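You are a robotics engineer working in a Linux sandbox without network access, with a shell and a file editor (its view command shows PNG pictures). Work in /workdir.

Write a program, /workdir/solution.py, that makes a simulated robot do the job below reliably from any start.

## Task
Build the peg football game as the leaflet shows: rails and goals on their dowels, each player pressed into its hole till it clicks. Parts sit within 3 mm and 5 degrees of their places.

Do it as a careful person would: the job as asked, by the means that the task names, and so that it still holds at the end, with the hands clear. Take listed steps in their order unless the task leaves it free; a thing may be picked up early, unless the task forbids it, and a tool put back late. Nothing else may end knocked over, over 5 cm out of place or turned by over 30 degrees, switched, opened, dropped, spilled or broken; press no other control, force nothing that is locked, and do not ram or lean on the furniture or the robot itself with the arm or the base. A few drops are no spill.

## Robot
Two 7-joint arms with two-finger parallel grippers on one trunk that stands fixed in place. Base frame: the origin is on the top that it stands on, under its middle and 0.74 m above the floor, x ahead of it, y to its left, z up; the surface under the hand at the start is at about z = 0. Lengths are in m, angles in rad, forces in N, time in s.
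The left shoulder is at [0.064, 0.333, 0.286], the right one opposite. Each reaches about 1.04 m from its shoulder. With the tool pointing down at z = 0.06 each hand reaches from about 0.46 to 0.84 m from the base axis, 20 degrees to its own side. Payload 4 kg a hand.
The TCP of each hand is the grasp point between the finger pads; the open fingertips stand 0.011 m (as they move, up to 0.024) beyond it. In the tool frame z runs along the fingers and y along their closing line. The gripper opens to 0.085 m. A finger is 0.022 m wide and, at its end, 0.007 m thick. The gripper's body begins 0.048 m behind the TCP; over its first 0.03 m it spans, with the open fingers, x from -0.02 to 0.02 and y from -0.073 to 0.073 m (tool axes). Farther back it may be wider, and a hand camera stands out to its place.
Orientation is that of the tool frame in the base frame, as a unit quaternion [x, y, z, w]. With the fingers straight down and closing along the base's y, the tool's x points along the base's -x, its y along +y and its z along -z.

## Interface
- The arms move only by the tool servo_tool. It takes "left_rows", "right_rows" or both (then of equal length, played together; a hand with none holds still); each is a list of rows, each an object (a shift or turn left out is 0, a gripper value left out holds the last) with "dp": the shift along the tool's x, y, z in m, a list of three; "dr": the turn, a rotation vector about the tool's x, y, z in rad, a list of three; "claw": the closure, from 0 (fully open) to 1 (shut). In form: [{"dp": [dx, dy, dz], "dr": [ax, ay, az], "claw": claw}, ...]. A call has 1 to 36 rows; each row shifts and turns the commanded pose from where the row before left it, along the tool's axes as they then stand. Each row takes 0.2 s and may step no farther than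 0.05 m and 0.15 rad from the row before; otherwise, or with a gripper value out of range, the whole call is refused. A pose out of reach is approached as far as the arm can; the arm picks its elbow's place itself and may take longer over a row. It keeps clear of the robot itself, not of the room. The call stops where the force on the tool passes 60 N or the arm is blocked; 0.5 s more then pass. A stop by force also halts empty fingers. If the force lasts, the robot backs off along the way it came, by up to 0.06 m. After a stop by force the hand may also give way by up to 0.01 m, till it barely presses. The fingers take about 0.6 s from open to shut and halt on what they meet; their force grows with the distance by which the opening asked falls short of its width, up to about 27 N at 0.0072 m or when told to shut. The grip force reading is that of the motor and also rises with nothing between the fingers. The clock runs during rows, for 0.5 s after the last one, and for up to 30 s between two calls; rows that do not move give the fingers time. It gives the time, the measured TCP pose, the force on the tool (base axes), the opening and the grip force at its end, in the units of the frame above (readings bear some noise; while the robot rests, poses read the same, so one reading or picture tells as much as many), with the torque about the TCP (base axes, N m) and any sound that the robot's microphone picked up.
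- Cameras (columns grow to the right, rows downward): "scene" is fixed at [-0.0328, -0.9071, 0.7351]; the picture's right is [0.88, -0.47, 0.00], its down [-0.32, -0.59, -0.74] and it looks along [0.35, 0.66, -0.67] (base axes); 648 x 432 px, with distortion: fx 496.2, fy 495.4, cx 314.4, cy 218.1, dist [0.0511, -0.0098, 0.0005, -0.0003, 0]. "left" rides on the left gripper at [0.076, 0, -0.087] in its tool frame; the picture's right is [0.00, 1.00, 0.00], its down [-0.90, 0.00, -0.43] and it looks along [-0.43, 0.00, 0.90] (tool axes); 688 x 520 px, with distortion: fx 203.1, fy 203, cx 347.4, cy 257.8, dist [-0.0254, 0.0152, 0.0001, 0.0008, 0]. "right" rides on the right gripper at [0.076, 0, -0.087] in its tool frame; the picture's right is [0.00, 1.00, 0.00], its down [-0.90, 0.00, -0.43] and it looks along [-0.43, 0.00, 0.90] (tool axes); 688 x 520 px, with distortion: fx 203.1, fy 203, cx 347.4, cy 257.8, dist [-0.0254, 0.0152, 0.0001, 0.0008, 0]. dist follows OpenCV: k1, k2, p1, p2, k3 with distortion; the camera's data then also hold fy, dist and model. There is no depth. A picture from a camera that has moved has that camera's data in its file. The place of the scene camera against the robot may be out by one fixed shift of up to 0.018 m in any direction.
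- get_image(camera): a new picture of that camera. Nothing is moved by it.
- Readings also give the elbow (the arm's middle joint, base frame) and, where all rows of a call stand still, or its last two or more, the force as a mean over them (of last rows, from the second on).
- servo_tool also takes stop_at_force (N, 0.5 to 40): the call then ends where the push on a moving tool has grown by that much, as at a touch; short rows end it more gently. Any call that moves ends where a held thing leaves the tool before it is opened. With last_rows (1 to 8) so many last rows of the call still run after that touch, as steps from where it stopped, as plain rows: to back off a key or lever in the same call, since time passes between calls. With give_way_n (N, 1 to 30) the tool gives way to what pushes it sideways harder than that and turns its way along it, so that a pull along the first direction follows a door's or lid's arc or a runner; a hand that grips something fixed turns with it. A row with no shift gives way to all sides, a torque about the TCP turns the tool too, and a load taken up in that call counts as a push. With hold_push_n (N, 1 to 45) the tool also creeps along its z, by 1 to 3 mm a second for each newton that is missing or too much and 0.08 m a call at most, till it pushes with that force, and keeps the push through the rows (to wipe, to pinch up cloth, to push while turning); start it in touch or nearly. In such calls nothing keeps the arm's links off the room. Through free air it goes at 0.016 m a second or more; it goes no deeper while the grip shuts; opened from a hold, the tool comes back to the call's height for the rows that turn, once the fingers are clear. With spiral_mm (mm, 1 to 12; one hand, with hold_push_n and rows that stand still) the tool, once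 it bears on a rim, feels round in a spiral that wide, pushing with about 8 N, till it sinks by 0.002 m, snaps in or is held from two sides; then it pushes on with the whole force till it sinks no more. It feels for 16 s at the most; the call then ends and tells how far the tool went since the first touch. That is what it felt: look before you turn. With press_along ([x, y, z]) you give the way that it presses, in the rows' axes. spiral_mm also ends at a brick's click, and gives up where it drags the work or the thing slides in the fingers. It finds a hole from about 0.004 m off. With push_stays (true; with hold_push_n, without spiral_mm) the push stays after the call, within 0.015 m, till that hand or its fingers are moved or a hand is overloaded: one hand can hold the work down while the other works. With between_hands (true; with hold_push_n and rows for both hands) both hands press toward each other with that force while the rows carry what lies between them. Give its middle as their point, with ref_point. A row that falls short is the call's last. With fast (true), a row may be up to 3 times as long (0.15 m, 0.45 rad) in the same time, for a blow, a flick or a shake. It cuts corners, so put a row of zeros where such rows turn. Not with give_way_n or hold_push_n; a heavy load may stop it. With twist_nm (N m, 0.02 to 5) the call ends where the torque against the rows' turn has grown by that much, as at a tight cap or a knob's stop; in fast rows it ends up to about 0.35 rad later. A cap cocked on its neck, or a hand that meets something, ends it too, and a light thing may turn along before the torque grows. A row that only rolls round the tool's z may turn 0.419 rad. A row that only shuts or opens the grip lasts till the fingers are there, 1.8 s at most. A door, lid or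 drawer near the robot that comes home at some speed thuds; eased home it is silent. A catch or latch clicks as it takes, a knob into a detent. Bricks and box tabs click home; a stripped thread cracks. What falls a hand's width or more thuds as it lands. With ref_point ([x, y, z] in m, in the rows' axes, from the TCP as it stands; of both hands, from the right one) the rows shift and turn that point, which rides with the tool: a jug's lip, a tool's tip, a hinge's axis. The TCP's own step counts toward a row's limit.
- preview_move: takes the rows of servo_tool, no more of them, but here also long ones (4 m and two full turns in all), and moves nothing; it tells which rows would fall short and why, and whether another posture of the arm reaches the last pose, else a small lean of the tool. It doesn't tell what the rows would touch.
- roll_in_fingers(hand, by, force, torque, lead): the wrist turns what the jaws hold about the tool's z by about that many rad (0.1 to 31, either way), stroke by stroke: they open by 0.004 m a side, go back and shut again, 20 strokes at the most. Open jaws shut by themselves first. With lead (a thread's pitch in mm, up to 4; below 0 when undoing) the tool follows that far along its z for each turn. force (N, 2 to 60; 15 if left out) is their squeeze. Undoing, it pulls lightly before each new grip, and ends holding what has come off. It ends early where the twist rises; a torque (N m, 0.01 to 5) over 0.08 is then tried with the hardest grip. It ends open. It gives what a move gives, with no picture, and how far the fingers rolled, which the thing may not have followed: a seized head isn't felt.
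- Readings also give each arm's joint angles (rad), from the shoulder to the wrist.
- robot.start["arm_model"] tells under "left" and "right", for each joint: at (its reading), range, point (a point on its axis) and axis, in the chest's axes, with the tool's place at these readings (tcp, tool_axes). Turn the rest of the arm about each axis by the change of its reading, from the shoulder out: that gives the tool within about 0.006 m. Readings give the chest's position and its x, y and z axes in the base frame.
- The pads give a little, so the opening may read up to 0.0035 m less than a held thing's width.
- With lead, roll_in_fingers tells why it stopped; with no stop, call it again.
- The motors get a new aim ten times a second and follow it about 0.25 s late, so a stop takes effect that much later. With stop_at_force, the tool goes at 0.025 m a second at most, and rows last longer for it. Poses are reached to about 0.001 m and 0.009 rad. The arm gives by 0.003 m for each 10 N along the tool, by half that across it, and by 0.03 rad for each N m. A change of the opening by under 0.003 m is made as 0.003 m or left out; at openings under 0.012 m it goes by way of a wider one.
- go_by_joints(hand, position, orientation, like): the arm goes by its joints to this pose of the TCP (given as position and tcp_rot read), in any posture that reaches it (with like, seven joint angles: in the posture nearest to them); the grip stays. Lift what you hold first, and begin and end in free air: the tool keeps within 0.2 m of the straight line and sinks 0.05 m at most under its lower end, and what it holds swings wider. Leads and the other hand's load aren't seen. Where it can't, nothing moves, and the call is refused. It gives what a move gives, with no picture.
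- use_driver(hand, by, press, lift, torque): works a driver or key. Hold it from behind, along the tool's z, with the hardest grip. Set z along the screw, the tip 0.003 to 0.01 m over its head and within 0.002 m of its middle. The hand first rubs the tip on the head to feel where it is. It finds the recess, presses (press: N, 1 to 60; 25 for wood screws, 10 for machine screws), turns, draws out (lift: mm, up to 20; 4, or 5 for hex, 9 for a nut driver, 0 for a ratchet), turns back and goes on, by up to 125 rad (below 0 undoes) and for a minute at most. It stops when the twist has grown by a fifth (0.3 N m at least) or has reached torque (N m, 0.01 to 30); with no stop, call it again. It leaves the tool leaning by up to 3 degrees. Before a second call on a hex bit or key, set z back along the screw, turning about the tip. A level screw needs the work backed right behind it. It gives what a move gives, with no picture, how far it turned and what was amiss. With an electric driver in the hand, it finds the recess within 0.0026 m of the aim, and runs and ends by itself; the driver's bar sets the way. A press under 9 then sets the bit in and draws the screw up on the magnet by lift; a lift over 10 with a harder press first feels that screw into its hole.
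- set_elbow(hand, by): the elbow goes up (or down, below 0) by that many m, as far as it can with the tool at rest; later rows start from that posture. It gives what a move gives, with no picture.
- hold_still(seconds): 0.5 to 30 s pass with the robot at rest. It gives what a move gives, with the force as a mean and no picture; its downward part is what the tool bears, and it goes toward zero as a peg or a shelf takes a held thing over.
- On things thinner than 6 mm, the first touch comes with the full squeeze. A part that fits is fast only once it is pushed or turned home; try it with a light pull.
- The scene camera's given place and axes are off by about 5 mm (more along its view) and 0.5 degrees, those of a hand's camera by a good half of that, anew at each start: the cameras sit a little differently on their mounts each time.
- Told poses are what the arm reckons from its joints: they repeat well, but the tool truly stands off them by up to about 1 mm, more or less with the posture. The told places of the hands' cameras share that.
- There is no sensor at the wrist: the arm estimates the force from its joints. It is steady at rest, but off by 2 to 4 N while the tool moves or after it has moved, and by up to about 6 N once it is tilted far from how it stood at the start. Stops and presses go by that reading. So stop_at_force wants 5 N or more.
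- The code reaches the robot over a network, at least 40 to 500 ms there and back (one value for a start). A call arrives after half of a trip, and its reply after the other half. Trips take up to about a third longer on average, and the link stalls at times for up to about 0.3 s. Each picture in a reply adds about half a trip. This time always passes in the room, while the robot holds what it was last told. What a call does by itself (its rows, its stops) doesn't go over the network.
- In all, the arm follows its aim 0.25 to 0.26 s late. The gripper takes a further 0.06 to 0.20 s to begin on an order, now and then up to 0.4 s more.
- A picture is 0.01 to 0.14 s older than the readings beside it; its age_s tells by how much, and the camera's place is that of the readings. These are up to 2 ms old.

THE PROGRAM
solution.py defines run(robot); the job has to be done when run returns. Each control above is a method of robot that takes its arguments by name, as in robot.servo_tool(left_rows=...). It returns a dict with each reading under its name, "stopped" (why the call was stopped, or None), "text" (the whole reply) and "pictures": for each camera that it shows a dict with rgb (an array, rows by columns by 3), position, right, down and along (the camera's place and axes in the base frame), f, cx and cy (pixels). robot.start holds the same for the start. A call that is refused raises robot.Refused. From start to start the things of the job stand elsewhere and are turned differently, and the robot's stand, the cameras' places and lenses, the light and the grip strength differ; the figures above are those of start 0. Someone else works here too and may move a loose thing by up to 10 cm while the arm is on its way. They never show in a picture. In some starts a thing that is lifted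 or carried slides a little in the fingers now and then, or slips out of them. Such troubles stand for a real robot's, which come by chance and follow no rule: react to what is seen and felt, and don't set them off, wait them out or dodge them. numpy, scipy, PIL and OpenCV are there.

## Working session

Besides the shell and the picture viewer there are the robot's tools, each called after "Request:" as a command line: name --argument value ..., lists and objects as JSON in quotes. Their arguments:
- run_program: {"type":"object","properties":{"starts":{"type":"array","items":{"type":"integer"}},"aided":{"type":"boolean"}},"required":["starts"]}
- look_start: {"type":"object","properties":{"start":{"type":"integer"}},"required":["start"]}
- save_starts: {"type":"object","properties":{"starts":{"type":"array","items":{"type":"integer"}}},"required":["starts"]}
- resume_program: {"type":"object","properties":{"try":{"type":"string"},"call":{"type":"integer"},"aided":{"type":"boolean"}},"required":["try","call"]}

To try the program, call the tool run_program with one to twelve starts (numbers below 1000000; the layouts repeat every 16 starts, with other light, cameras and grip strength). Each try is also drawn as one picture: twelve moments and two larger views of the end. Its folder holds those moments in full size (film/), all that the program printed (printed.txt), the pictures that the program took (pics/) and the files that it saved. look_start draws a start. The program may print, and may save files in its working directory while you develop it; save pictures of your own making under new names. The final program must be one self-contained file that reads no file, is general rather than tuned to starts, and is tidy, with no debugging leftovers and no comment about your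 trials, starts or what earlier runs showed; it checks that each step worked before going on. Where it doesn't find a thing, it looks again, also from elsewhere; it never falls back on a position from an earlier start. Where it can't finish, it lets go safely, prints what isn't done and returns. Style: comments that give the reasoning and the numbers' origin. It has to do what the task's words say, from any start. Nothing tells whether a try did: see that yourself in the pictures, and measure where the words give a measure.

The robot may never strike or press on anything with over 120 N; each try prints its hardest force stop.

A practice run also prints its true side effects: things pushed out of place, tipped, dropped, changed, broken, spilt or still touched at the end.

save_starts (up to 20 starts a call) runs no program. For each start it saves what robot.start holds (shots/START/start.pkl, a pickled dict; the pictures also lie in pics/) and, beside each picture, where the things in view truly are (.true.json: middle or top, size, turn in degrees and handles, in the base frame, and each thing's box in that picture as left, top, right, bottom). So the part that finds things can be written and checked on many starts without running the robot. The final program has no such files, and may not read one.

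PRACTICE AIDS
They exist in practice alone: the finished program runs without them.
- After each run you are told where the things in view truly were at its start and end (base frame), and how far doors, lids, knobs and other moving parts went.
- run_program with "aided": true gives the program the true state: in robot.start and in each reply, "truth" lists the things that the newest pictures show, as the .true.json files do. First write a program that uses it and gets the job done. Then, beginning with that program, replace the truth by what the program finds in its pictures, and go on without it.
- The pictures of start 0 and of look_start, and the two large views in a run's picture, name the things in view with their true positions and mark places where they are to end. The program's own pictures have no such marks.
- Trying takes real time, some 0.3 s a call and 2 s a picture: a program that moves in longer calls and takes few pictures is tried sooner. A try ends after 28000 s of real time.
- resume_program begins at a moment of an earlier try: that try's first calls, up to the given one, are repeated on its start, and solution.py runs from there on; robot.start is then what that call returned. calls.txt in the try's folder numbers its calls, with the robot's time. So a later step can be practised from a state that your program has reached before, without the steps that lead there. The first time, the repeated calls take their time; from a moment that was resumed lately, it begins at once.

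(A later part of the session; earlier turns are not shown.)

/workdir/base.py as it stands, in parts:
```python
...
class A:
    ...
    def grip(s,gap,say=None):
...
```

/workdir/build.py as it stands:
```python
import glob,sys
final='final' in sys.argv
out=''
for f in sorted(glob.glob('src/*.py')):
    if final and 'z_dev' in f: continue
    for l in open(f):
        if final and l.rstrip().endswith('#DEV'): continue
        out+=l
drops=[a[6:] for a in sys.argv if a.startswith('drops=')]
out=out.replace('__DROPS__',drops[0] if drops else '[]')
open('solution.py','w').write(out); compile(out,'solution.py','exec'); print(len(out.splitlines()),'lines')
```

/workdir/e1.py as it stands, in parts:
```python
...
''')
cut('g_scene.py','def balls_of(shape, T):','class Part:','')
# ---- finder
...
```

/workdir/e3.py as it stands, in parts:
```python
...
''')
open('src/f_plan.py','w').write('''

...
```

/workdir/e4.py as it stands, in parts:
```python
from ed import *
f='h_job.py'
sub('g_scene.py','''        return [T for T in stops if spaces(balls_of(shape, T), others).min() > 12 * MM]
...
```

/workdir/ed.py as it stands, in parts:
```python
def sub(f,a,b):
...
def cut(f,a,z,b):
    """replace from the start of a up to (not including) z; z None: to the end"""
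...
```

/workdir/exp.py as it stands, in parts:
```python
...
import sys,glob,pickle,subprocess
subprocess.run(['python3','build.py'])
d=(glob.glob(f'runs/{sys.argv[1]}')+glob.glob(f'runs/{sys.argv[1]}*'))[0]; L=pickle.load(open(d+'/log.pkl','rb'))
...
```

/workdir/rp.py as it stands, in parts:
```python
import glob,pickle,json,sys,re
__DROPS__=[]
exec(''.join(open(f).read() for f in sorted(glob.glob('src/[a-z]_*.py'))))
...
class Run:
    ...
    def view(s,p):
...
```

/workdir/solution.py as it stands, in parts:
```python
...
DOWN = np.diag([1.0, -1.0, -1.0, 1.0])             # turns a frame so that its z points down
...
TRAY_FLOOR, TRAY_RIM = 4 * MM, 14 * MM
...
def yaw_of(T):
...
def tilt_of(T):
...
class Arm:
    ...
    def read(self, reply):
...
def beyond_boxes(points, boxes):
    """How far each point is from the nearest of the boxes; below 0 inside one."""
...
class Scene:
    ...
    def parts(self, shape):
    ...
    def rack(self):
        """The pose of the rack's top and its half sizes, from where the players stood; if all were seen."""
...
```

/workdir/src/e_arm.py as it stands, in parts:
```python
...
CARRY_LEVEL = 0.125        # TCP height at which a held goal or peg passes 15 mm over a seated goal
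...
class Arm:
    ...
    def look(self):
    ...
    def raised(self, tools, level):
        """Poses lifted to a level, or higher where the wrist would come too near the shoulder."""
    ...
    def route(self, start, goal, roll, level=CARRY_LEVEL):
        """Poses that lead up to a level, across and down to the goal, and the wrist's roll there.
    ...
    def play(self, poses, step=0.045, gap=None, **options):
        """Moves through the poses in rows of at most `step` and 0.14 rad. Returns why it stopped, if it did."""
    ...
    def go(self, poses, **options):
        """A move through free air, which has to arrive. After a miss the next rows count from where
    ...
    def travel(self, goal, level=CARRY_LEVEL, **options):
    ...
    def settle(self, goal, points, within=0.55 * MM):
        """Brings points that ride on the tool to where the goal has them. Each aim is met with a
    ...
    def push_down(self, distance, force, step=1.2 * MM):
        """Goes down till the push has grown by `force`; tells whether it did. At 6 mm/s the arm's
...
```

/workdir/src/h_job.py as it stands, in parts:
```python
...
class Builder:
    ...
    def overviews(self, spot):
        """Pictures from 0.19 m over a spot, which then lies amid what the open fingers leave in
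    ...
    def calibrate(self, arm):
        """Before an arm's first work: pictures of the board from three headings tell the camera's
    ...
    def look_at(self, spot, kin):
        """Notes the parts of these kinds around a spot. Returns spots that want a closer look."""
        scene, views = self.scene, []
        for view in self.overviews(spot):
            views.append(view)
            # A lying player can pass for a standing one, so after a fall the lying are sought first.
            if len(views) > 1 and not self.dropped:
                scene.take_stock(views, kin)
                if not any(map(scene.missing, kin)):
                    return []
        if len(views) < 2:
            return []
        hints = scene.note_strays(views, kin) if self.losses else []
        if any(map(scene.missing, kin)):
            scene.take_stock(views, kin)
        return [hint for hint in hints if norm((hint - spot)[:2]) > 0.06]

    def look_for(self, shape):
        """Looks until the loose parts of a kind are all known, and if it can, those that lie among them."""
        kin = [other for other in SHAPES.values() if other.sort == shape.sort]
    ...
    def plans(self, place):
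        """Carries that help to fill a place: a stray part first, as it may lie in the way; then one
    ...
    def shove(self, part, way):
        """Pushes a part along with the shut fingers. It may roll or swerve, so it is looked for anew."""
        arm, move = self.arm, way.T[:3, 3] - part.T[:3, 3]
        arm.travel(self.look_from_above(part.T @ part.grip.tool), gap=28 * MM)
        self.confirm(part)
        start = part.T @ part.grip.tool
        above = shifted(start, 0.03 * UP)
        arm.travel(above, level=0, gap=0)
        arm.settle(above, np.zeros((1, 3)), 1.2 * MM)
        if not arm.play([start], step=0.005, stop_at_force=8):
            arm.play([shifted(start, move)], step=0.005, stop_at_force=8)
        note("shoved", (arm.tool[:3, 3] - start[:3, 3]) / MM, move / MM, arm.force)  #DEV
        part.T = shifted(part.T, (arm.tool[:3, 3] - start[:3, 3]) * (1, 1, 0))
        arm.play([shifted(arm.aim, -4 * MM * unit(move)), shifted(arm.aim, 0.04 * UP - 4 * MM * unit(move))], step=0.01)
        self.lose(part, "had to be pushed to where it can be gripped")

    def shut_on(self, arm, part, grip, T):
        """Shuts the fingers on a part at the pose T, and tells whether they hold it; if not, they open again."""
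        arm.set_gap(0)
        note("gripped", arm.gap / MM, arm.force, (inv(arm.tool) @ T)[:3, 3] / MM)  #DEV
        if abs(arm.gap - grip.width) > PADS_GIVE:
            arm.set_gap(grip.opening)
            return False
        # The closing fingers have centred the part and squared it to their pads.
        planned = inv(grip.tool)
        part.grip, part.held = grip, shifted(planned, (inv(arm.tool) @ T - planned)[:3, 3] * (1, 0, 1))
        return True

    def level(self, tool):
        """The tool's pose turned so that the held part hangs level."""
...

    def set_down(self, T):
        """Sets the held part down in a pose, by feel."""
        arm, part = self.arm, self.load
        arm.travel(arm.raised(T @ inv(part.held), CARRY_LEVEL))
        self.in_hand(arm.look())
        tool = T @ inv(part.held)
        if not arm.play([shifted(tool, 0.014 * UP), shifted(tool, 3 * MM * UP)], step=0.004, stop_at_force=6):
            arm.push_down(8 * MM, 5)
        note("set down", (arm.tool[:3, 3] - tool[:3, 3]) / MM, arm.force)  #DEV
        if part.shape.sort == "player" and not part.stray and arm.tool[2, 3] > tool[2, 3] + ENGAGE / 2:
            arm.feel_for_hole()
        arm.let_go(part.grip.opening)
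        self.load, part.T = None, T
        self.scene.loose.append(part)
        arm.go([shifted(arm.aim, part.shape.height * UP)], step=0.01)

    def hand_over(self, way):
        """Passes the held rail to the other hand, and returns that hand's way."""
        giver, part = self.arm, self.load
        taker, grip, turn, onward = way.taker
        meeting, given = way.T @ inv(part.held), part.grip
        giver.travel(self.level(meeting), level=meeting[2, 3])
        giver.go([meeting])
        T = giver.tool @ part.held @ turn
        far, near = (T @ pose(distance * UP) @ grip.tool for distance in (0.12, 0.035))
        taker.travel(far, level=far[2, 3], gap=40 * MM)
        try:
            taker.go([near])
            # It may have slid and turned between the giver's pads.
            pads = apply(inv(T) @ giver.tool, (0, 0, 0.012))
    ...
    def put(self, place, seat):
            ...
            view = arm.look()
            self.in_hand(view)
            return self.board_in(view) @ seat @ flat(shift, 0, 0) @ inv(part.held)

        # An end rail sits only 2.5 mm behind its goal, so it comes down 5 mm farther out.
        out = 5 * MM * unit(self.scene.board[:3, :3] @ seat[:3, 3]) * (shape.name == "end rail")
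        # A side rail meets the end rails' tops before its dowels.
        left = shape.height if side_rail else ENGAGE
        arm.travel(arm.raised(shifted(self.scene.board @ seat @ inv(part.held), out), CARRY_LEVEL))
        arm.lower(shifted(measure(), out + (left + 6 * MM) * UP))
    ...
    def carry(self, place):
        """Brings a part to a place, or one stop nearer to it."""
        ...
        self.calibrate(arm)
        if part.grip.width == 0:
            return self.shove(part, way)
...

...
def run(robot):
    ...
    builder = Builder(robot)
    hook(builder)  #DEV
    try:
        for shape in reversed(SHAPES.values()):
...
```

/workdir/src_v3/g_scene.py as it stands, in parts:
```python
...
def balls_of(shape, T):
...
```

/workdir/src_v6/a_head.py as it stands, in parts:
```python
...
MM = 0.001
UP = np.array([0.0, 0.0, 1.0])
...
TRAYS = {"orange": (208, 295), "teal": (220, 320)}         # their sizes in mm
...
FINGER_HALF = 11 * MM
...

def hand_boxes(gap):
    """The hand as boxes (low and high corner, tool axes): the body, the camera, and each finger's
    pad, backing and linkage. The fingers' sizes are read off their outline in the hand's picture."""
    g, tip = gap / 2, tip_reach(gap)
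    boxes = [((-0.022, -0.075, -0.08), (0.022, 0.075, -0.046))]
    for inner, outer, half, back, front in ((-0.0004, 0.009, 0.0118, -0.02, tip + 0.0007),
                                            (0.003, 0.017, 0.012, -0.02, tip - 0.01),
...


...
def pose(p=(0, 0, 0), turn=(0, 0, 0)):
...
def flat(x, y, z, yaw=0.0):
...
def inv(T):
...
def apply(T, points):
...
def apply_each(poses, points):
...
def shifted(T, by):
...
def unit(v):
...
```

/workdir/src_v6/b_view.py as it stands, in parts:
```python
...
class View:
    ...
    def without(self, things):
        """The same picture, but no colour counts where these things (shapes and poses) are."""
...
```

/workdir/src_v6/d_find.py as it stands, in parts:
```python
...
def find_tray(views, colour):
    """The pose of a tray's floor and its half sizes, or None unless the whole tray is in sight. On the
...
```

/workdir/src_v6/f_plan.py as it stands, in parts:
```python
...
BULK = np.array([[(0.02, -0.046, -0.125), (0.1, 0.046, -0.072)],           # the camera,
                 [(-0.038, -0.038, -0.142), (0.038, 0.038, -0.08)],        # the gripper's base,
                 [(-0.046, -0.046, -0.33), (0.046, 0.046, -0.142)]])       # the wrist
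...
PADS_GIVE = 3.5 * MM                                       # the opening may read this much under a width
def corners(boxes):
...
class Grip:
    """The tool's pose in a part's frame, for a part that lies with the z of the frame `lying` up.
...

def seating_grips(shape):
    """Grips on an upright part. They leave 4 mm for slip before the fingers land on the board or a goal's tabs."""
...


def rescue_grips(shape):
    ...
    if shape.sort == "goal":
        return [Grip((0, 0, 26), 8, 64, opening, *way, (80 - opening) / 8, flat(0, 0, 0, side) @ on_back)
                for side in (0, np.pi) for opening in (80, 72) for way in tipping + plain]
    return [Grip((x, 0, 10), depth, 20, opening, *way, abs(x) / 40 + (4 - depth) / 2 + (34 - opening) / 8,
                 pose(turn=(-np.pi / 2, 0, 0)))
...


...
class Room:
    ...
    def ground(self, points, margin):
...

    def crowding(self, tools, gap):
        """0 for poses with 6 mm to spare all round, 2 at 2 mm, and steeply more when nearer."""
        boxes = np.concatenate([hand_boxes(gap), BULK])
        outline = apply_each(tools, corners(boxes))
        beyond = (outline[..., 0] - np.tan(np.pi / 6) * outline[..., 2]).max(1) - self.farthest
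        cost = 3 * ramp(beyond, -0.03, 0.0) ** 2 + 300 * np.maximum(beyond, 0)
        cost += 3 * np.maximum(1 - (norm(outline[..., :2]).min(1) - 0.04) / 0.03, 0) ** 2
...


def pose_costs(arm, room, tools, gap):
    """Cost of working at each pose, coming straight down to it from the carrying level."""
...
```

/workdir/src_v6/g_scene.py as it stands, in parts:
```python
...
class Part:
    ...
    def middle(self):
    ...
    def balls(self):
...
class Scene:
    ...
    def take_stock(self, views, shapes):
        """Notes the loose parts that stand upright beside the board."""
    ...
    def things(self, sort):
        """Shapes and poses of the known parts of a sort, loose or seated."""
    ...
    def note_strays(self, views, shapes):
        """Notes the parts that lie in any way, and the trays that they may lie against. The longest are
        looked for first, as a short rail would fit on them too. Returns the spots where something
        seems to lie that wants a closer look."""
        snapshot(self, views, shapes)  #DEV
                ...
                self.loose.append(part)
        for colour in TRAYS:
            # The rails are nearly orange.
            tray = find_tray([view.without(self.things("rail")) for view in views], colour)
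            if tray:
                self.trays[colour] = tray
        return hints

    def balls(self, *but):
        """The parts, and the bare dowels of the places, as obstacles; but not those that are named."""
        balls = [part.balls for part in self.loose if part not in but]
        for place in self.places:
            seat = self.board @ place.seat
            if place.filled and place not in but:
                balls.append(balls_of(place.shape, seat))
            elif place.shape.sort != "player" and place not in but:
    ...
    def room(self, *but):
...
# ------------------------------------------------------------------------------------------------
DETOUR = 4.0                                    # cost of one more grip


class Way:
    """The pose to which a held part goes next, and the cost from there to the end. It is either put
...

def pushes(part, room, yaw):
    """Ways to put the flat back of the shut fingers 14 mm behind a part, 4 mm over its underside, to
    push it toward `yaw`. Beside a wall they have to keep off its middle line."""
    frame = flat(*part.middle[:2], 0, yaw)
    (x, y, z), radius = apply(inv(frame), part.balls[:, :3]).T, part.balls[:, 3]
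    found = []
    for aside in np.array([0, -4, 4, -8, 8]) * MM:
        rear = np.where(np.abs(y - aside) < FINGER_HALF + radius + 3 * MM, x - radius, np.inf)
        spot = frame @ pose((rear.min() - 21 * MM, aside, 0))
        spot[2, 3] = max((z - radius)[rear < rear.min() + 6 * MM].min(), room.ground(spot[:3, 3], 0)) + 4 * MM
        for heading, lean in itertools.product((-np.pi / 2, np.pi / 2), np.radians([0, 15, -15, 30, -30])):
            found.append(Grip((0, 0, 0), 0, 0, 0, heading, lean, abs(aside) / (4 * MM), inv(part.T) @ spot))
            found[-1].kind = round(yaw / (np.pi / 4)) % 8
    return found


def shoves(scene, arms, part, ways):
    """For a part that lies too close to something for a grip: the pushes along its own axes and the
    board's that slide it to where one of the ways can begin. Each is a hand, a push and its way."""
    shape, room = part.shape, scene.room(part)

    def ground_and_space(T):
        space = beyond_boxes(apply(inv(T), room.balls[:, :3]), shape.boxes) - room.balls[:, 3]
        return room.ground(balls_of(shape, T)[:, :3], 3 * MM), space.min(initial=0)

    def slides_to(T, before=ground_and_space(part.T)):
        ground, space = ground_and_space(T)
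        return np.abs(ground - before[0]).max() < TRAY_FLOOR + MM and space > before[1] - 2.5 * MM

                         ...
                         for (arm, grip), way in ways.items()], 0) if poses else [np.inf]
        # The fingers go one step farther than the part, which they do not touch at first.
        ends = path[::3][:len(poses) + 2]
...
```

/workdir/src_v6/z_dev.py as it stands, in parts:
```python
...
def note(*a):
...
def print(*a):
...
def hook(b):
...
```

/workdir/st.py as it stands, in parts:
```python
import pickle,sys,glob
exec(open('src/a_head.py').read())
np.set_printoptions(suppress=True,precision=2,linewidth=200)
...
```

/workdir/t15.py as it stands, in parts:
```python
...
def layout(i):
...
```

```bash
cd /workdir && cat src/d_find.py
```

```text
# ------------------------------------------------------------------------------------------------
# Finding things anywhere in a picture
# ------------------------------------------------------------------------------------------------
def fit_board(view, guess):
    """The board's pose near a guess, or None. Lines of both directions have to agree, as a board
    that slid along its lines would still fit those."""
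    found = fit([view], PITCH, guess, (0.01, 0.01, 0.003, 0, 0, 0.05))
    points, along = apply(found.T, PITCH.points), PITCH.along @ found.T[:3, :3].T
    good, uv, n = find_lines(view, points, along, 2 * MM)
    seen = view.sees(points)
    good &= seen & (np.abs(((view.project(points) - uv) * n).sum(1)) < 0.9)
    for axis in (0, 1):
        these = np.abs(PITCH.along[:, axis]) > 0.7
        if (good & these).sum() < max(10, 0.3 * (seen & these).sum()):
            return None
    return found.T


def find_board(view, level):
    """Slides a pattern of the green pitch and its red and blue boxes over a plan of the picture."""
    cell = 4 * MM
    count, _, stats, middles = cv2.connectedComponentsWithStats((view.colour("green") > 0.5).astype(np.uint8))
    for i in 1 + np.argsort(-stats[1:, cv2.CC_STAT_AREA])[:3]:
        points, uv, seen = view.plan(view.on_level(middles[i], level), 0.4, cell, level)
        plan = np.dstack([view.sample(view.colour(c), uv) * seen for c in ("green", "red", "blue")])
        x, y = np.meshgrid(np.arange(-54, 55) * cell, np.arange(-54, 55) * cell)
        best = []
        for yaw in np.radians(np.arange(0, 360, 3)):
            u, v = x * np.cos(yaw) + y * np.sin(yaw), y * np.cos(yaw) - x * np.sin(yaw)
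            box = (np.abs(u) > BOX_FRONT) & (np.abs(u) < PITCH_HALF[0]) & (np.abs(v) < BOX_HALF)
            green = (np.abs(u) < BOARD_HALF[0]) & (np.abs(v) < BOARD_HALF[1]) & ~box
            pattern = np.dstack([2.0 * green - 1, 2.0 * (box & (u < 0)), 2.0 * (box & (u > 0))])
            _, score, _, (c, r) = cv2.minMaxLoc(cv2.matchTemplate(plan, pattern.astype(np.float32), cv2.TM_CCORR))
            best.append((score, yaw, r + 54, c + 54))
        for _, yaw, r, c in sorted(best, reverse=True)[:3]:
            board = fit_board(view, flat(*points[r, c], yaw))
            if board is not None:
                return fit_board(view, board)
    return None


def find_tray(views, colour):
    """The pose of a tray's floor and its half sizes, or None unless the whole tray is in sight. On the
    level of its rim all pictures agree on its outline. What lies in it cuts it into pieces."""
    plans = [view.plan(views[0].eye, 0.5, 2 * MM, TRAY_RIM) for view in views]
    fits = np.min([np.where(seen, view.sample(view.colour(colour), uv), np.inf) for view, (_, uv, seen) in zip(views, plans)], 0)
    pieces = cv2.morphologyEx(np.uint8((fits > 0.5) & (fits <= 1)), cv2.MORPH_OPEN, np.ones((3, 3)))
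    count, labels = cv2.connectedComponents(cv2.dilate(pieces, np.ones((21, 21))))
    if count < 2:
        return None
    tray = (labels == np.bincount(labels[pieces > 0]).argmax()) & (pieces > 0)
    middle, size, degrees = cv2.minAreaRect(np.float32(plans[0][0][tray][:, :2] / MM))
    note("tray", colour, np.round(middle), np.round(size), round(degrees, 1))  #DEV
    if np.abs(np.sort(size) - TRAYS[colour]).max() > 12:
        return None
    return flat(*np.array(middle) * MM, TRAY_FLOOR, np.radians(degrees)), np.array(size) * MM / 2 + MM


def find_strips(view, z, size, colour, ends=True, count=8):
    """Poses of level rectangles of this size and colour at height z, the long side along x. Their
    sides, and their ends if asked, have to show as steps in a plan of the picture."""
    cell = 2 * MM
    points, uv, seen = view.plan(view.eye, 0.8 * view.eye[2] + size[0] / 2, cell, z)
    picture = np.log(view.sample(view.rgb, uv) + 25)
    layers = np.dstack([picture, view.sample(view.colour(colour), uv) * seen]).astype(np.float32)
    n = len(layers)
    length, width = (int(round(s / cell)) for s in size)
    hits = []
    for yaw in np.arange(0, np.pi, min(0.1, 2.5 * cell / size[0])):
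        M = cv2.getRotationMatrix2D(((n - 1) / 2, (n - 1) / 2), np.degrees(yaw), 1)
        turned = cv2.warpAffine(layers, M, (n, n))
        score = cv2.blur(turned[..., 3], (length, max(1, width - 2))) ** 2
        for axis, span, apart in ((0, (length, 1), width), (1, (1, width - 2), length))[:1 + ends]:
            step = np.roll(turned[..., :3], 1, axis) - np.roll(turned[..., :3], -1, axis)
            step = cv2.blur(ramp(np.sqrt(cv2.transform(step * step, np.ones((1, 3)))), 0.05, 0.45), span)
            score *= np.sqrt(np.maximum(np.roll(step, apart // 2, axis) * np.roll(step, apart // 2 - apart, axis), 0))
        rows, cols = np.nonzero((score == cv2.dilate(score, np.ones((7, 15)))) & (score > 0.08))
        back = cv2.invertAffineTransform(M)
        hits += [(score[r, c], points[0, 0, :2] + cell * (back @ (c, r, 1)), yaw) for r, c in zip(rows, cols)]
    kept = []
    for _, p, yaw in sorted(hits, key=lambda hit: -hit[0]):
        if len(kept) < count and all(norm(p - T[:2, 3]) > 5 * MM for T in kept):
            kept.append(flat(*p, z, yaw))
    return kept


def has_holes(view, shape, T):
    """Whether the holes in sight are darker than the face around them."""
    ratios = []
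    for hole in shape.holes:
        points = apply(T, np.vstack([hole, arc(hole, 5.3 * MM, np.arange(8) * np.pi / 4)[0]]))
        if view.sees(points)[0]:
            brightness = view.sample(view.rgb, view.project(points)).sum(-1)
            ratios.append(brightness[0] / (np.median(brightness[1:]) + 1))
    return bool(ratios) and max(ratios) < 0.75


def facing(view, T):
    """A goal's pose with its x toward the net, or None if neither broad side is in sight. The back
    is one white face, with steps under 0.1 in log colour; on the open side the posts stand out
    against the inside by 0.35 and more."""
    eye = apply(inv(T), view.eye)
    side = np.sign(eye[0])
    points = apply(T, np.array([[(11 * side, y, z) for z in range(8, 33, 3)] for y in (-30.3, -24, 30.3, 24)]) * MM)
    if abs(eye[0]) - 11 * MM < 0.2 * norm(eye) or not view.sees(points).all():
        return None
    colours = np.log(view.sample(view.rgb, view.project(points)) + 8)
    plain = np.median(norm(colours[::2] - colours[1::2]), axis=1).min() < 0.2
    note("facing", np.median(norm(colours[::2] - colours[1::2]), axis=1), side, round(norm(eye), 2)) if 0.1 < np.median(norm(colours[::2] - colours[1::2]), axis=1).min() < 0.35 else None  #DEV
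    return T if plain == (side > 0) else T @ flat(0, 0, 0, np.pi)


def resting(shape, T, shift, rise, tilt=0.0):
    """The spread of the pose of a part at rest. It may have turned by as much as its ends have shifted."""
    return shift, shift, rise, tilt, tilt, 0 if shape.sort == "player" and upright(T) else shift / shape.lever


def seek_near(view, shape, T):
    """A part within 8 mm of a pose, resting as it did."""
    spread, axes = resting(shape, T, 2 * MM, 0), flat(*T[:3, 3], np.arctan2(T[1, 0], T[0, 0]))
    within, shifts = inv(axes) @ T, steps(-8, 8, 1) * MM
    poses = [axes @ flat(x, y, 0, turn) @ within for turn in np.unique(steps(-2, 2, 1) * spread[5])
             for x in shifts for y in shifts]
    return seek([view], shape, poses, spread)


def find_players(view, shape):
    """Players of a team that stand in the rack. A shirt covers 90 to 900 mm2, by the view's slant."""
    count, _, stats, middles = cv2.connectedComponentsWithStats((view.colour(shape.colour) > 0.5).astype(np.uint8))
    for i in range(1, count):
        p = view.on_level(middles[i], RACK_TOP + shape.shoulder)
        area = stats[i, cv2.CC_STAT_AREA] * ((p - view.eye) @ view.T[:3, 2] / view.focal[0]) ** 2
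        if 90 * MM ** 2 < area < 900 * MM ** 2 and norm(p - view.eye) < 0.5:
            yield seek_near(view, shape, flat(p[0], p[1], RACK_TOP))


def find_blocks(view, shape):
    """Goals or rails that stand upright on a tray or the table."""
    goal = shape.sort == "goal"
    size = shape.size[1::-1] if goal else shape.size[:2]
    for top in find_strips(view, TRAY_FLOOR + shape.height, size, shape.colour):
        best = fit([view], shape, top @ flat(0, 0, -shape.height, np.pi / 2 * goal), (0.004, 0.004, 0.002, 0, 0, 0.05))
        if goal or has_holes(view, shape, best.T):
            yield best


def sightings(view, shape):
    """What looks like an upright part of a kind, within 40 degrees of straight below the camera."""
    if shape not in view.maps:
        fits = (find_players if shape.sort == "player" else find_blocks)(view, shape)
        view.maps[shape] = [best.T for best in fits if best.share > 0.6 and best.count > 35
                            and norm((best.T[:3, 3] - view.eye)[:2]) < 0.8 * view.eye[2]]
    return view.maps[shape]


def borne_out(views, shape, T):
    """Whether two pictures show a part at a pose. A print on the leaflet fits in one at most, and
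    an end rail is told from a side rail by both of its holes."""
    good = [view for view in views for best in [fit([view], shape, T, np.zeros(6), (1.5,))]
            if best.share > 0.55 and best.count > 30]
    if shape.sort == "rail" and good:
        both_in_sight = np.any([view.sees(apply(T, shape.holes)) for view in good], 0).all()
        good = [view for view in good if both_in_sight and has_holes(view, shape, T)]
    return len(good) >= 2


def find_standing(views, shape):
    """Poses of the upright parts of a kind."""
    fits = [fit(views, shape, T, resting(shape, T, 3 * MM, 2 * MM)) for view in views for T in sightings(view, shape)]
    kept = []
    for best in sorted(fits, key=lambda f: -f.share):
        if all(norm(best.T[:2, 3] - T[:2, 3]) > shape.apart for T in kept) and borne_out(views, shape, best.T):
            kept.append(best.T)
    return kept


def likeness(views, shape, poses, reach=1.0):
    """For poses near each other, how well the pictures show a part's contour and colours, 0 to 1."""
    middle, scores = poses[len(poses) // 2], []
    for view in views:
        scores.append(edge_scores(view, shape, poses, reach))
        for colour, points in shape.patches(middle):
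            points = points[view.sees(apply(middle, points))]
            fits = view.sample(view.colour(colour), view.project(apply_each(poses, points))).mean(1) if len(points) else 0
            scores[-1] = scores[-1] * np.sqrt(fits)
    return np.mean(scores, 0)


def poses_under(views, view, shape, strip, size, ways):
    """The likeliest poses of a part that shows a strip in one of the pictures, with their likeness.
    That picture leaves open how high the strip's ends lie, from 5 mm to the top of a seated goal."""
    levels = steps(5, 65, 5) * MM
    ends = view.project(apply(strip, [(-size[0] / 2, 0, 0), (size[0] / 2, 0, 0)]))
    a, b = (np.array([view.on_level(uv, z) for z in levels]) for uv in ends)
    i, j = np.nonzero(np.abs(levels[:, None] - levels) <= shape.slope + 1e-6)
    x = unit(b[j] - a[i])
    y = unit(np.cross(UP, x))
    frames = np.tile(np.eye(4), (len(i), 1, 1))
    frames[:, :3] = np.stack([x, y, np.cross(x, y), (a[i] + b[j]) / 2], -1)
    frames = np.concatenate([frames @ pose((0, k * max(size[1] / 7, 2 * MM), 0)) for k in range(-2, 3)])
    found = []
    for way in ways:
        scores = likeness(views, shape, frames @ way, 1.5 if shape.sort == "player" else 2.0)
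        found.append((scores.max(), frames[scores.argmax()] @ way))
    return sorted(found, key=lambda f: -f[0])[:2]


def find_fallen(views, shape, known):
    """The best fit of a part that lies in any way and is none of the known things (balls), or None."""
    guesses, found, player = [], [], shape.sort == "player"
    for view, (size, colour, ways) in itertools.product(views, shape.marks):
        size = np.array(size) * MM
        for strip in find_strips(view, 0.03, size, colour, ends=player, count=24 if player else 8):
            guesses += poses_under(views, view, shape, strip, size, ways)

    def is_new(T):
        return np.median(spaces(balls_of(shape, T), known)) > -2 * MM

    tilt = 0.1 if shape.sort == "goal" else 0.03
    for T in [T for _, T in sorted(guesses, key=lambda guess: -guess[0]) if is_new(T)][:10]:
        if shape.sort == "rail":
            # Its long edges fit anywhere along it; only then is it slid to where its ends are.
            T = fit(views, shape, T, (0.001, 0.003, 0.003, 0.15, tilt, tilt)).T
            near = np.array([T @ pose((x, 0, 0)) for x in steps(-70, 70, 1) * MM])
        else:
            near = np.array([shifted(T, by) for by in itertools.product(steps(-4.5, 4.5, 1.5) * MM, repeat=3)])
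        T = near[likeness(views, shape, near).argmax()]
        best = fit(views, shape, T, (0.003, 0.003, 0.003, 0.03 if player else 0.15, tilt, 0.1))
        like = likeness(views, shape, best.T[None])[0]
        if like > 0.55 and is_new(best.T):
            found.append((like * best.share, best))
    return max(found, key=lambda f: f[0], default=(0, None))[1]
```

```bash
cd /workdir && python3 - <<'E'
from ed import *
# A: the pads' stroke
sub('a_head.py','''def hand_boxes(gap):
    """The hand as boxes (low and high corner, tool axes): the body, the camera, and each finger's
    pad, backing and linkage. The fingers' sizes are read off their outline in the hand's picture."""''','''def hand_boxes(gap, stroke=0.0):
    """The hand as boxes (low and high corner, tool axes): the body, and each finger's pad with its
    `stroke` inward, backing and linkage. Their sizes are read off their outline in the hand's picture."""''')
sub('a_head.py','((-0.0004, 0.009, 0.0118,','((-0.0004 - stroke, 0.009, 0.0118,')
sub('f_plan.py','''        """0 for poses with 6 mm to spare all round, 2 at 2 mm, and steeply more when nearer."""
        boxes = np.concatenate([hand_boxes(gap), BULK])
        outline = apply_each(tools, corners(boxes))
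        beyond = (outline[..., 0] - np.tan(np.pi / 6) * outline[..., 2]).max(1) - self.farthest
''','''        """0 for poses with 6 mm to spare all round, 2 at 2 mm, and steeply more when nearer. Each pad
        shuts by up to 8 mm, and would pinch what stands in that way along with the part."""
        boxes = np.concatenate([hand_boxes(gap, 8 * MM), BULK])
        outline = apply_each(tools, corners(boxes))
        beyond = self.beyond_stand(outline)
''')
sub('f_plan.py','''    def crowding(self, tools, gap):''','''    def beyond_stand(self, points):
        return (points[..., 0] - np.tan(np.pi / 6) * points[..., 2]).max(-1) - self.farthest

    def swerved(self, way, load):
        """A way shifted along x where a long load (points in the tool's frame) would swing into the stand,
        or into the mast or the arms' feet, which reach to x = 0.11 m. Its ends stay where they are."""
        points = apply_each(np.array(way), load)
        near, far = (np.maximum(depth - np.maximum(np.linspace(depth[0], depth[-1], len(way)), 0), 0)
                     for depth in (0.125 - points[..., 0].min(1), self.beyond_stand(points) + 0.015))
        return [shifted(tool, (x, 0, 0)) for tool, x in zip(way, near - far)]

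    def crowding(self, tools, gap):''')
# upside-down goal
sub('f_plan.py','''        return [Grip((0, 0, 26), 8, 64, opening, *way, (80 - opening) / 8, flat(0, 0, 0, side) @ on_back)
                for side in (0, np.pi) for opening in (80, 72) for way in tipping + plain]
''','''        # On its back or front; or on its roof, where the fingers have to slant in under its tabs.
        holds = [(26, 8, way, on_back) for way in tipping + plain]
        holds += [(35.5, -8, (heading, 0), pose(turn=(0, -3 * np.pi / 4, 0))) for heading in (0, np.pi)]
        return [Grip((0, 0, z), depth, 64, opening, *way, (80 - opening) / 8, flat(0, 0, 0, side) @ lying)
                for side in (0, np.pi) for opening in (80, 72) for z, depth, way, lying in holds]
''')
sub('f_plan.py','''def seating_grips(shape):''','''class Push(Grip):
    """The shut fingertips at a spot, behind a part or on top of it, to slide the part toward `yaw`."""

    def __init__(self, part, spot, lean, yaw, cost, on_top):
        super().__init__((0, 0, 0), 0, 0, 0, 0, lean, cost, inv(part.T) @ spot)
        self.on_top, self.kind = on_top, (round(yaw / (np.pi / 4)) % 8, on_top)


def seating_grips(shape):''')
cut('g_scene.py','def pushes(part, room, yaw):','def shoves(','''def pushes(part, room, yaw):
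    """Ways to put the flat back of the shut fingers 14 mm behind a part, 4 mm over its underside, to
    push it toward `yaw`. Beside a wall they have to keep off its middle line."""
    frame = flat(*part.middle[:2], 0, yaw)
    (x, y, z), radius = apply(inv(frame), part.balls[:, :3]).T, part.balls[:, 3]
    for aside in np.array([0, -4, 4, -8, 8]) * MM:
        rear = np.where(np.abs(y - aside) < FINGER_HALF + radius + 3 * MM, x - radius, np.inf)
        spot = frame @ pose((rear.min() - 21 * MM, aside, 0))
        spot[2, 3] = max((z - radius)[rear < rear.min() + 6 * MM].min(), room.ground(spot[:3, 3], 0)) + 4 * MM
        for heading, lean in itertools.product((-np.pi / 2, np.pi / 2), PUSH_LEANS):
            yield Push(part, spot @ flat(0, 0, 0, heading), lean, yaw, abs(aside) / (4 * MM), on_top=False)


def drags(part, yaw):
    """Ways to set the shut fingertips lengthwise on a part, as their rubber holds better than the ground.
    A goal would topple, and a player would roll unless it is drawn along itself."""
    sort = part.shape.sort
    along = part.T[:2, 0 if sort == "rail" else 2]
    heading = np.arctan2(along[1], along[0])
    if sort == "rail" or sort == "player" and abs(np.sin(heading - yaw)) < 0.3:
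        low, high = part.shape.boxes[0 if sort == "rail" else 1]
        top = apply(part.T, (low + high) / 2) + UP / np.abs(2 * part.T[2, :3] / (high - low)).max()
        for aside, turn, lean in itertools.product((0, -4 * MM, 4 * MM), (0, np.pi), PUSH_LEANS):
            spot = flat(*top, heading + turn) @ pose((-np.sign(lean) * FINGER_HALF, aside, 0))
            yield Push(part, spot, lean, yaw, 0.5 + abs(aside) / (2 * MM), on_top=True)


''')
sub('g_scene.py','''DETOUR = 4.0                                    # cost of one more grip
''','''DETOUR = 4.0                                    # cost of one more grip
PUSH_LEANS = np.radians([0, 15, -15, 30, -30])
''')
cut('g_scene.py','''        # The fingers go one step farther''',None,'''        if min(onward) == np.inf:
            continue
        for arm, push in itertools.product(arms, [*pushes(part, room, yaw), *drags(part, yaw)]):
            # From behind, the fingers go one step farther than the part, which they do not touch at first.
            first = 1 if push.on_top else 2
            ends = path[::3][:first + len(poses)]
            costs = np.maximum.accumulate(pose_costs(arm, room, ends @ push.tool, 0))[first:]
            costs += onward + np.arange(len(poses)) / 6
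            yield arm, push, Way(costs.min() + DETOUR, ends[first + costs.argmin()])
''')
# trays
sub('g_scene.py','''        for colour in TRAYS:
            # The rails are nearly orange.
            tray = find_tray([view.without(self.things("rail")) for view in views], colour)
            if tray:
                self.trays[colour] = tray
        return hints
''','''        return hints

    def note_trays(self, views):
        for colour in TRAYS:
            # The rails are nearly orange.
            tray = find_tray([view.without(self.things("rail")) for view in views], colour)
            if tray:
                self.trays[colour] = tray
''')
sub('g_scene.py','''        """Notes the parts that lie in any way, and the trays that they may lie against. The longest are
        looked for first, as a short rail would fit on them too. Returns the spots where something
        seems to lie that wants a closer look."""''','''        """Notes the parts that lie in any way. The longest are looked for first, as a short rail would
        fit on them too. Returns the spots where something seems to lie that wants a closer look."""''')
cut('h_job.py','''                if not any(map(scene.missing, kin)):
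                    return []''','''        return [hint for hint in hints if norm''','''                if not any(map(scene.missing, kin)):
                    break
        if len(views) < 2:
            return []
        hints = scene.note_strays(views, kin) if self.losses and any(map(scene.missing, kin)) else []
        if any(map(scene.missing, kin)):
            scene.take_stock(views, kin)
        # A part that has moved may lie against a tray's rim.
        if self.losses:
            scene.note_trays(views)
''')
# shove
cut('h_job.py','''        start = part.T @ part.grip.tool
        above''','''        note("shoved"''','''        start, on_top = part.T @ part.grip.tool, part.grip.on_top
        above = shifted(start, (0.008 if on_top else 0.03) * UP)
        arm.travel(shifted(start, 0.03 * UP), level=0, gap=0)
        arm.settle(above, np.zeros((1, 3)), 1.2 * MM)
        if on_top:
            # The stop leaves the arm barely touching; 1.5 mm more make 5 N.
            ready = arm.push_down(0.013, 5) and not arm.play([shifted(arm.aim, -1.5 * MM * UP)])
        else:
            ready = not arm.play([start], step=0.005, stop_at_force=8)
        if ready:
            arm.play([shifted(arm.aim, move)], step=0.004, stop_at_force=8)
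''')
sub('h_job.py','''        arm.play([shifted(arm.aim, -4 * MM * unit(move)), shifted(arm.aim, 0.04 * UP - 4 * MM * unit(move))], step=0.01)
''','''        free = shifted(arm.aim, 4 * MM * (UP if on_top else -unit(move)))
        arm.play([free, shifted(free, 0.04 * UP)], step=0.01)
''')
sub('h_job.py','"""Pushes a part along with the shut fingers.','"""Slides a part along with the shut fingers.')
sub('h_job.py','        if part.grip.width == 0:','        if isinstance(part.grip, Push):')
sub('h_job.py','''        """Shuts the fingers on a part at the pose T, and tells whether they hold it; if not, they open again."""''','''        """Shuts the fingers on a part at the pose T, and tells whether they hold it, and not a tray's
        rim (3 mm) along with it; if not, they open again."""''')
sub('h_job.py','        if abs(arm.gap - grip.width) > PADS_GIVE:','        if not -PADS_GIVE < arm.gap - grip.width < 1.5 * MM:')
# carrying
sub('h_job.py','''    def set_down(self, T):''','''    def bring(self, goal, level=CARRY_LEVEL):
        """Travels with the held part."""
        arm, load = self.arm, balls_of(self.load.shape, self.load.held)[:, :3]
        way = self.scene.room().swerved(arm.route(arm.aim, goal, arm.roll, level)[0], load)
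        arm.go([*arm.raised(way, 0), goal])

    def set_down(self, T):''')
sub('h_job.py','        arm.travel(arm.raised(T @ inv(part.held), CARRY_LEVEL))','        self.bring(arm.raised(T @ inv(part.held), CARRY_LEVEL))')
sub('h_job.py','        giver.travel(self.level(meeting), level=meeting[2, 3])','        self.bring(self.level(meeting), level=meeting[2, 3])')
sub('h_job.py','        arm.travel(arm.raised(shifted(self.scene.board @ seat','        self.bring(arm.raised(shifted(self.scene.board @ seat')
E
grep -n "hand_boxes" src/*.py; cat t15.py; sed -n '/def look_at/,/def look_for/p' src/h_job.py
```

```text
src/a_head.py:56:def hand_boxes(gap, stroke=0.0):
src/b_view.py:69:        return seen & ~behind_boxes(apply(to_tool, self.eye), apply(to_tool, points), hand_boxes(self.gap))
src/f_plan.py:121:        boxes = np.concatenate([hand_boxes(gap, 8 * MM), BULK])
# nominal planning over the 16 layouts, from the parts found in earlier runs
exec(open('rp.py').read())
from truth import things
import time
cv2.setNumThreads(1)
class Rb:
    def preview_move(s,**k): return {'text':'ok'}
def layout(i):
    sc=Scene(); t=[t for t in things(i) if 'board' in t['name']][0]
    d=[d for d in sorted(glob.glob('runs/01[4567]*'))[::-1] if int(d.split('start')[1])%16==i and glob.glob(d+'/log.pkl')][0]
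    txt=open((glob.glob(d+'/notes.txt')+[d+'/printed.txt'])[0]).read()
    for m in re.findall(r'found (\w+(?: \w+)?) \[(.*?)\] (-?\d+)',txt):
        s=SHAPES[m[0]]; T=flat(*np.array(m[1].split(),float)*MM,np.radians(int(m[2])))
        if sum(h is s for h,_ in sc.homes)<sum(p.shape is s for p in sc.places) and all(norm(T[:2,3]-H[:2,3])>0.012 for _,H in sc.homes): sc.homes.append((s,T)); sc.loose.append(Part(s,T))
    sc.board=flat(*t['centre'][:2],BOARD_TOP,np.radians(t['yaw']))
    st=pickle.load(open(d+'/log.pkl','rb'))[0][2]
    Rb.start=st; b=Builder.__new__(Builder); b.robot=Rb(); b.arms=[Arm(b.robot,'right'),Arm(b.robot,'left')]; b.arm=b.arms[0]; b.scene=sc
    return b
if __name__=='__main__':
  for i in map(int,sys.argv[1:]):
    b=layout(i); sc=b.scene; out=[]; t0=time.time()
    for p in sc.places:
        o=next(b.plans(p),None)
        if o is None: out.append('NONE'); p.filled=True; continue
        cost,arm,grip,part,T,way=o[:6]; b.arm=arm
        w=[X@grip.tool for X in (T,way.T)]; w=[X[:3,3]-WRIST_TO_TCP*X[:3,2] for X in w]
        d=min(norm((x-arm.shoulder*(1,-1,1))[:2]) for x in w)
        out.append(f"{arm.name[0]}{cost:.0f}/{np.degrees(tilt_of(T@grip.tool@DOWN)):.0f}"+(f"(d{d*1000:.0f})" if d<0.19 else '')+('' if way.place else 'STOP'))
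        sc.loose.remove(part); p.filled=True
    print(i,len(sc.homes),' '.join(out),f'{time.time()-t0:.0f}s',flush=True)
    def look_at(self, spot, kin):
        """Notes the parts of these kinds around a spot. Returns spots that want a closer look."""
        scene, views = self.scene, []
        for view in self.overviews(spot):
            views.append(view)
            # A lying player can pass for a standing one, so after a fall the lying are sought first.
            if len(views) > 1 and not self.dropped:
                scene.take_stock(views, kin)
                if not any(map(scene.missing, kin)):
                    break
        if len(views) < 2:
            return []
        hints = scene.note_strays(views, kin) if self.losses and any(map(scene.missing, kin)) else []
        if any(map(scene.missing, kin)):
            scene.take_stock(views, kin)
        # A part that has moved may lie against a tray's rim.
        if self.losses:
            scene.note_trays(views)
        return [hint for hint in hints if norm((hint - spot)[:2]) > 0.06]

    def look_for(self, shape):
```

```bash
cd /workdir && cat >> src/z_dev.py <<'E'


NUDGES = __NUDGES__


def nudging(b):
    if not NUDGES: return
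    rng = np.random.default_rng(1 + int(abs(b.robot.start['pictures']['scene']['f']) * 1000) % 100000)
    sc = b.scene; todo = [sc.places[i] for i in NUDGES]; carry = b.carry

    def moved_first(place):
        if place in todo and sc.parts(place.shape):
            todo.remove(place); part = sc.parts(place.shape)[rng.integers(len(sc.parts(place.shape)))]; old = part.T; trays = dict(sc.trays); shape = part.shape
            sc.note_trays(list(b.overviews(part.middle))); room = sc.room(part); sc.trays = trays; found = []

            def space(T):
                B = balls_of(shape, T)
                if room.ground(B[:, :3], 4 * MM).max() > 6 * MM or room.ground(B[:, :3], 0).min() < 2 * MM: return -1
                return (beyond_boxes(apply(inv(T), room.balls[:, :3]), shape.boxes) - room.balls[:, 3]).min()
            for _ in range(60):
                yaw = rng.uniform(-np.pi, np.pi) if shape.sort == 'goal' else yaw_of(old) + np.pi / 2 * rng.choice([-1, 1]) + rng.uniform(-1, 1) * (0.8 if shape.name == 'end rail' else 0.04)
                d = flat(0, 0, 0, yaw)[:3, 0]; k = 0
                while k < 110 and space(shifted(old, k * MM * d)) > 0: k += 1
                k -= rng.uniform(1, 11)
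                if 20 < k < 100:
                    top = apply(old, shape.height * UP); h = yaw_of(old)
                    for arm, turn, lean in itertools.product(b.arms, (0, np.pi), PUSH_LEANS[:1] if shape.sort == 'goal' else PUSH_LEANS):
                        push = Push(part, flat(*top, h + turn) @ pose((-np.sign(lean) * FINGER_HALF, 0, 0)), lean, yaw, 0, True)
                        found.append((pose_costs(arm, room, np.array([old, shifted(old, k * MM * d)]) @ push.tool, 0).max(), arm, push, k * MM * d))
                    if min(f[0] for f in found) < 20: break
            if found and min(f[0] for f in found) < 20:
                _, arm, part.grip, move = min(found, key=lambda f: f[0]); b.calibrate(arm); n = len(b.losses)
                try: b.shove(part, Way(0, shifted(old, move)))
                except Trouble as t: print("PRACTICE NUDGE", shape.name, move / MM, t)
                del b.losses[n:]; b.sought = None; part.T = old
                if part not in sc.loose: sc.loose.append(part)
        return carry(place)
    b.carry = moved_first
E
python3 - <<'E'
from ed import *
sub('h_job.py','    hook(builder)  #DEV\n','    hook(builder); nudging(builder)  #DEV\n')
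s=open('build.py').read()
s=s.replace("open('solution.py','w')","nud=[a[7:] for a in sys.argv if a.startswith('nudges=')]\nout=out.replace('__NUDGES__',nud[0] if nud else '[]')\nopen('solution.py','w')")
open('build.py','w').write(s)
s=open('rp.py').read().replace('__DROPS__=[]','__DROPS__=__NUDGES__=[]'); open('rp.py','w').write(s)
E
cat > t17.py <<'E'
# planner chains for random nudges of rails and goals in the 16 layouts
exec(open('t15.py').read().split("if __name__")[0])
rng=np.random.default_rng(int(sys.argv[1])); N=int(sys.argv[2])
for it in range(N):
    i=rng.integers(16); b=layout(i); sc=b.scene; k=rng.choice([12,12,13,14,14,15,16,16,17])
    rails=[p for p in sc.loose if p.shape.sort=='rail']; side=[p for p in rails if p.shape.name=='side rail']; outer=max(side,key=lambda p:p.T[1,3]); yaw=(yaw_of(outer.T)+np.pi/2)%np.pi-np.pi/2
    sc.trays['teal']=(flat(*outer.T[:2,3],TRAY_FLOOR,yaw)@pose((0,-0.0725,0)),np.array([0.162,0.11]))
    rk,half=sc.rack()[0]; yaw=(yaw_of(rk)+np.pi/4)%(np.pi/2)-np.pi/4
    sc.trays['orange']=(flat(*rk[:2,3],TRAY_FLOOR,yaw)@pose((0.0635,0.0,0)),np.array([0.1485,0.105]))
    for p in sc.places[:k]:
        ps=sc.parts(p.shape); sc.loose.remove(ps[rng.integers(len(ps))]); p.filled=True
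    place=sc.places[k]; ps=sc.parts(place.shape); part=ps[rng.integers(len(ps))]; room=sc.room(part); shape=part.shape
    for _ in range(5000):
        a=rng.uniform(0,6.3); d=rng.uniform(0.02,0.1); T=shifted(part.T,(d*np.cos(a),d*np.sin(a),0))@flat(0,0,0,rng.normal()*(0.15 if k<14 else 0.01))
        B=balls_of(shape,T)[:,:3]
        if room.ground(B,4*MM).max()>6*MM or room.ground(B,0).min()<2*MM: continue
        sp=(beyond_boxes(apply(inv(T),room.balls[:,:3]),shape.boxes)-room.balls[:,3]).min()
        if 0<sp<0.012 or (k<14 and sp>0 and room.ground(B,14*MM).max()>6*MM): break
    s=f"L{i} {k} {shape.name} by {((T-part.T)[:2,3]/MM).round()} sp {sp/MM:.0f}:"; part.T=T; t0=time.time(); easy=True
    for place in sc.places[k:14 if k<14 else 18]:
        for _ in range(5):
            o=next(b.plans(place),None)
            if o is None: s+=' NO PLAN'; easy=False; break
            cost,arm,grip,part,T,way=o; b.arm=arm; easy&=bool(way.place) and cost<13
            if isinstance(grip,Push):
                m=way.T[:3,3]-part.T[:3,3]; s+=f" [{cost:.0f} {arm.name[0]} {'DRAG' if grip.on_top else 'PUSH'} {part.shape.name[0]} {(m[:2]/MM).round()} t{np.degrees(tilt_of(T@grip.tool@DOWN)):.0f}]"; part.T=shifted(part.T,m-15*MM*unit(m)*(not grip.on_top)); continue
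            s+=f" [{cost:.0f} {arm.name[0]} {part.shape.name[0]}{grip.kind[0][0]}/{grip.opening/MM:.0f}"+('' if way.place else ' stop')+']'
            if way.place: sc.loose.remove(part); break
            part.T=way.T; part.stray=True
        else: s+=' LOOP'
        place.filled=True
    print('ok' if easy else s+f' {time.time()-t0:.0f}s',flush=True)
E
(timeout 560 python3 t17.py 1 60 > v/t17a.txt 2>&1 &) ; timeout 560 python3 t15.py 0 1 2 3 4 5 6 7 8 9 10 11 12 13 14 15; python3 - <<'E'
import time; time.sleep(200)
E
grep -c '^ok' v/t17a.txt; grep -v '^ok' v/t17a.txt
```

```text
0 18 r0/0 r0/8 r0/0 r0/0 r0/8 r0/15 r0/0 r0/0 r0/0 r0/8 r0/8 r0/8 r0/8 r0/10 r1/8 r1/8 r0/8 r1/22 6s
1 18 r0/0 r0/0 r0/0 r0/8 r0/15 r0/15 r0/8 r0/15 r0/0 r0/0 r0/8 r0/8 r0/0 r2/10 r1/8 r1/0 r0/15 r0/0 6s
2 18 r0/0 r0/0 r0/0 r0/8 r0/15 r0/15 r0/8 r0/15 r0/0 r0/0 r0/8 r0/8 r0/0 r1/15 r1/8 r1/0 r0/15 r0/0 6s
3 18 r0/0 r0/0 r0/0 r0/8 r0/15 r0/15 r0/8 r0/15 r0/8 r0/0 r0/8 r0/8 r0/0 r1/15 r12/8 r1/0 r1/22 r0/0 6s
4 18 r0/0 r0/0 r0/0 r0/8 r0/8 r0/15 r0/0 r0/8 r0/0 r0/0 r0/8 r0/8 r0/0 r0/10 r1/8 r1/8 r0/15 r1/8 6s
5 18 r0/0 r0/0 r0/0 r0/8 r0/15 r1/22 r0/15 r0/0 r0/8 r0/8 r0/8 r0/8 r1/8 r3/20 r3/8 r1/8 r0/0 r0/8 6s
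6 18 r0/0 r0/0 r0/0 r0/8 r0/15 r1/15 r0/0 r0/8 r0/0 r0/0 r0/8 r0/8 r0/0 r2/8 r1/8 r1/0 r0/15 r4/0 6s
7 18 r0/15 r0/15 r0/8 r0/0 r0/0 r0/15 r0/0 r0/0 r0/0 r0/8 r0/8 r0/8 r5/20 r0/0 r1/0 r1/8 r0/0 r0/15 6s
8 18 r0/0 r0/0 r0/0 r0/8 r0/8 r0/15 r0/8 r0/15 r0/8 r0/0 r0/8 r0/8 r0/0 r1/10 r1/8 r1/0 r1/22 r0/0 6s
9 18 r0/0 r0/0 r0/0 r0/8 r0/8 r0/15 r0/8 r0/0 r0/8 r0/8 r0/8 r0/8 r0/0 r2/20 r1/0 r1/0 r0/0 r0/8 6s
10 18 r0/0 r0/8 r0/8 r0/15 r0/15 r1/15 r0/0 r0/0 r0/0 r0/8 r0/8 r1/22 r0/0 r2/0 r3/10 l2/0 l0/0 l0/8 6s
11 18 r0/0 r0/8 r0/8 r0/15 r0/15 r1/15 r0/0 r0/0 r0/0 r0/8 r0/8 r1/22 r1/0 l5/10 l4/0 l2/22 l0/8 l0/0 6s
12 18 r0/0 r0/0 r0/0 r0/8 r0/8 r0/15 r0/0 r0/8 r0/0 r0/0 r0/8 r0/8 r0/0 r0/10 r1/8 r1/8 r0/15 r0/8 6s
13 18 r0/0 r0/0 r0/0 r0/8 r0/15 r0/15 r0/8 r0/15 r0/8 r0/0 r0/8 r0/8 r0/0 r3/20 r1/8 r1/0 r0/15 r0/0 6s
14 18 r0/0 r0/0 r0/0 r0/8 r0/8 r0/15 r0/8 r0/8 r0/0 r0/0 r0/8 r0/8 r0/0 r1/10 r1/8 r1/0 r0/15 r0/0 6s
15 18 r0/0 r0/0 r0/0 r0/8 r0/15 r0/15 r0/8 r0/15 r0/8 r0/0 r0/8 r0/8 r0/0 r1/8 r1/8 r1/0 r1/22 r0/0 6s
46
L7 14 end rail by [-7. 80.] sp 7: [6 r DRAG e [  0. -30.] t0] [1 r e70/28] [6 r DRAG e [ -0. -30.] t0] [1 r e-62/28] [0 r s0/28] [0 r s0/28] 21s
L7 14 end rail by [  1. -32.] sp 6: [6 r DRAG e [-0. 30.] t0] [1 r e70/28] [1 r e-62/28] [0 r s0/28] [0 r s0/28] 15s
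L5 15 end rail by [-1. 26.] sp 9: [6 r DRAG e [  2. -30.] t0] [1 r e62/28] [0 r s0/28] [0 r s0/28] 9s
L14 16 side rail by [ -3. -72.] sp 4: [5 r DRAG s [ 0. 30.] t0] [0 r s0/28] [0 r s0/28] 13s
L9 14 end rail by [19. 80.] sp 7: [17 r e-95/20] [6 r DRAG e [  0. -30.] t0] [1 r e62/28] [0 r s0/28] [0 r s0/28] 11s
L6 14 end rail by [31. 34.] sp 1: [1 r e-62/28] [7 r DRAG e [  1. -30.] t15] [1 r e62/28] [0 r s0/28] [4 r s0/28] 11s
L10 14 end rail by [-14. -35.] sp 2: [10 l DRAG e [ 1. 30.] t30] [3 l e-70/28] [2 l e62/28] [0 l s0/28] [0 l s0/28] 12s
L0 14 end rail by [ 21. -10.] sp 10: [1 r e-62/28] [13 r e70/20] [0 r s0/28] [1 r s0/28] 4s
L5 14 end rail by [17. 23.] sp 10: [3 r e62/28] [6 r DRAG e [  2. -30.] t0] [1 r e70/28] [0 r s0/28] [0 r s0/28] 9s
L3 14 end rail by [ 1. 82.] sp 5: [1 r e-62/28] [6 r DRAG e [  2. -30.] t0] [1 r e62/28] [1 r s0/28] [0 r s0/28] 9s
L12 14 end rail by [ 30. -11.] sp 10: [1 r e-62/28] [6 r DRAG e [ 0. 15.] t0] [1 r e-62/28] [0 r s0/28] [0 r s0/28] 11s
L14 14 end rail by [ 21. -11.] sp 10: [1 r e-62/28] [6 r DRAG e [ 0. 15.] t0] [1 r e62/28] [0 r s0/28] [0 r s0/28] 11s
L15 14 end rail by [-18.  32.] sp 5: [6 r DRAG e [  4. -30.] t0] [1 r e-62/28] [1 r e62/28] [1 r s0/28] [0 r s0/28] 17s
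L14 14 end rail by [31. 27.] sp 8: [1 r e-62/28] [6 r DRAG e [  0. -30.] t0] [1 r e62/28] [0 r s0/28] [0 r s0/28] 10s
```

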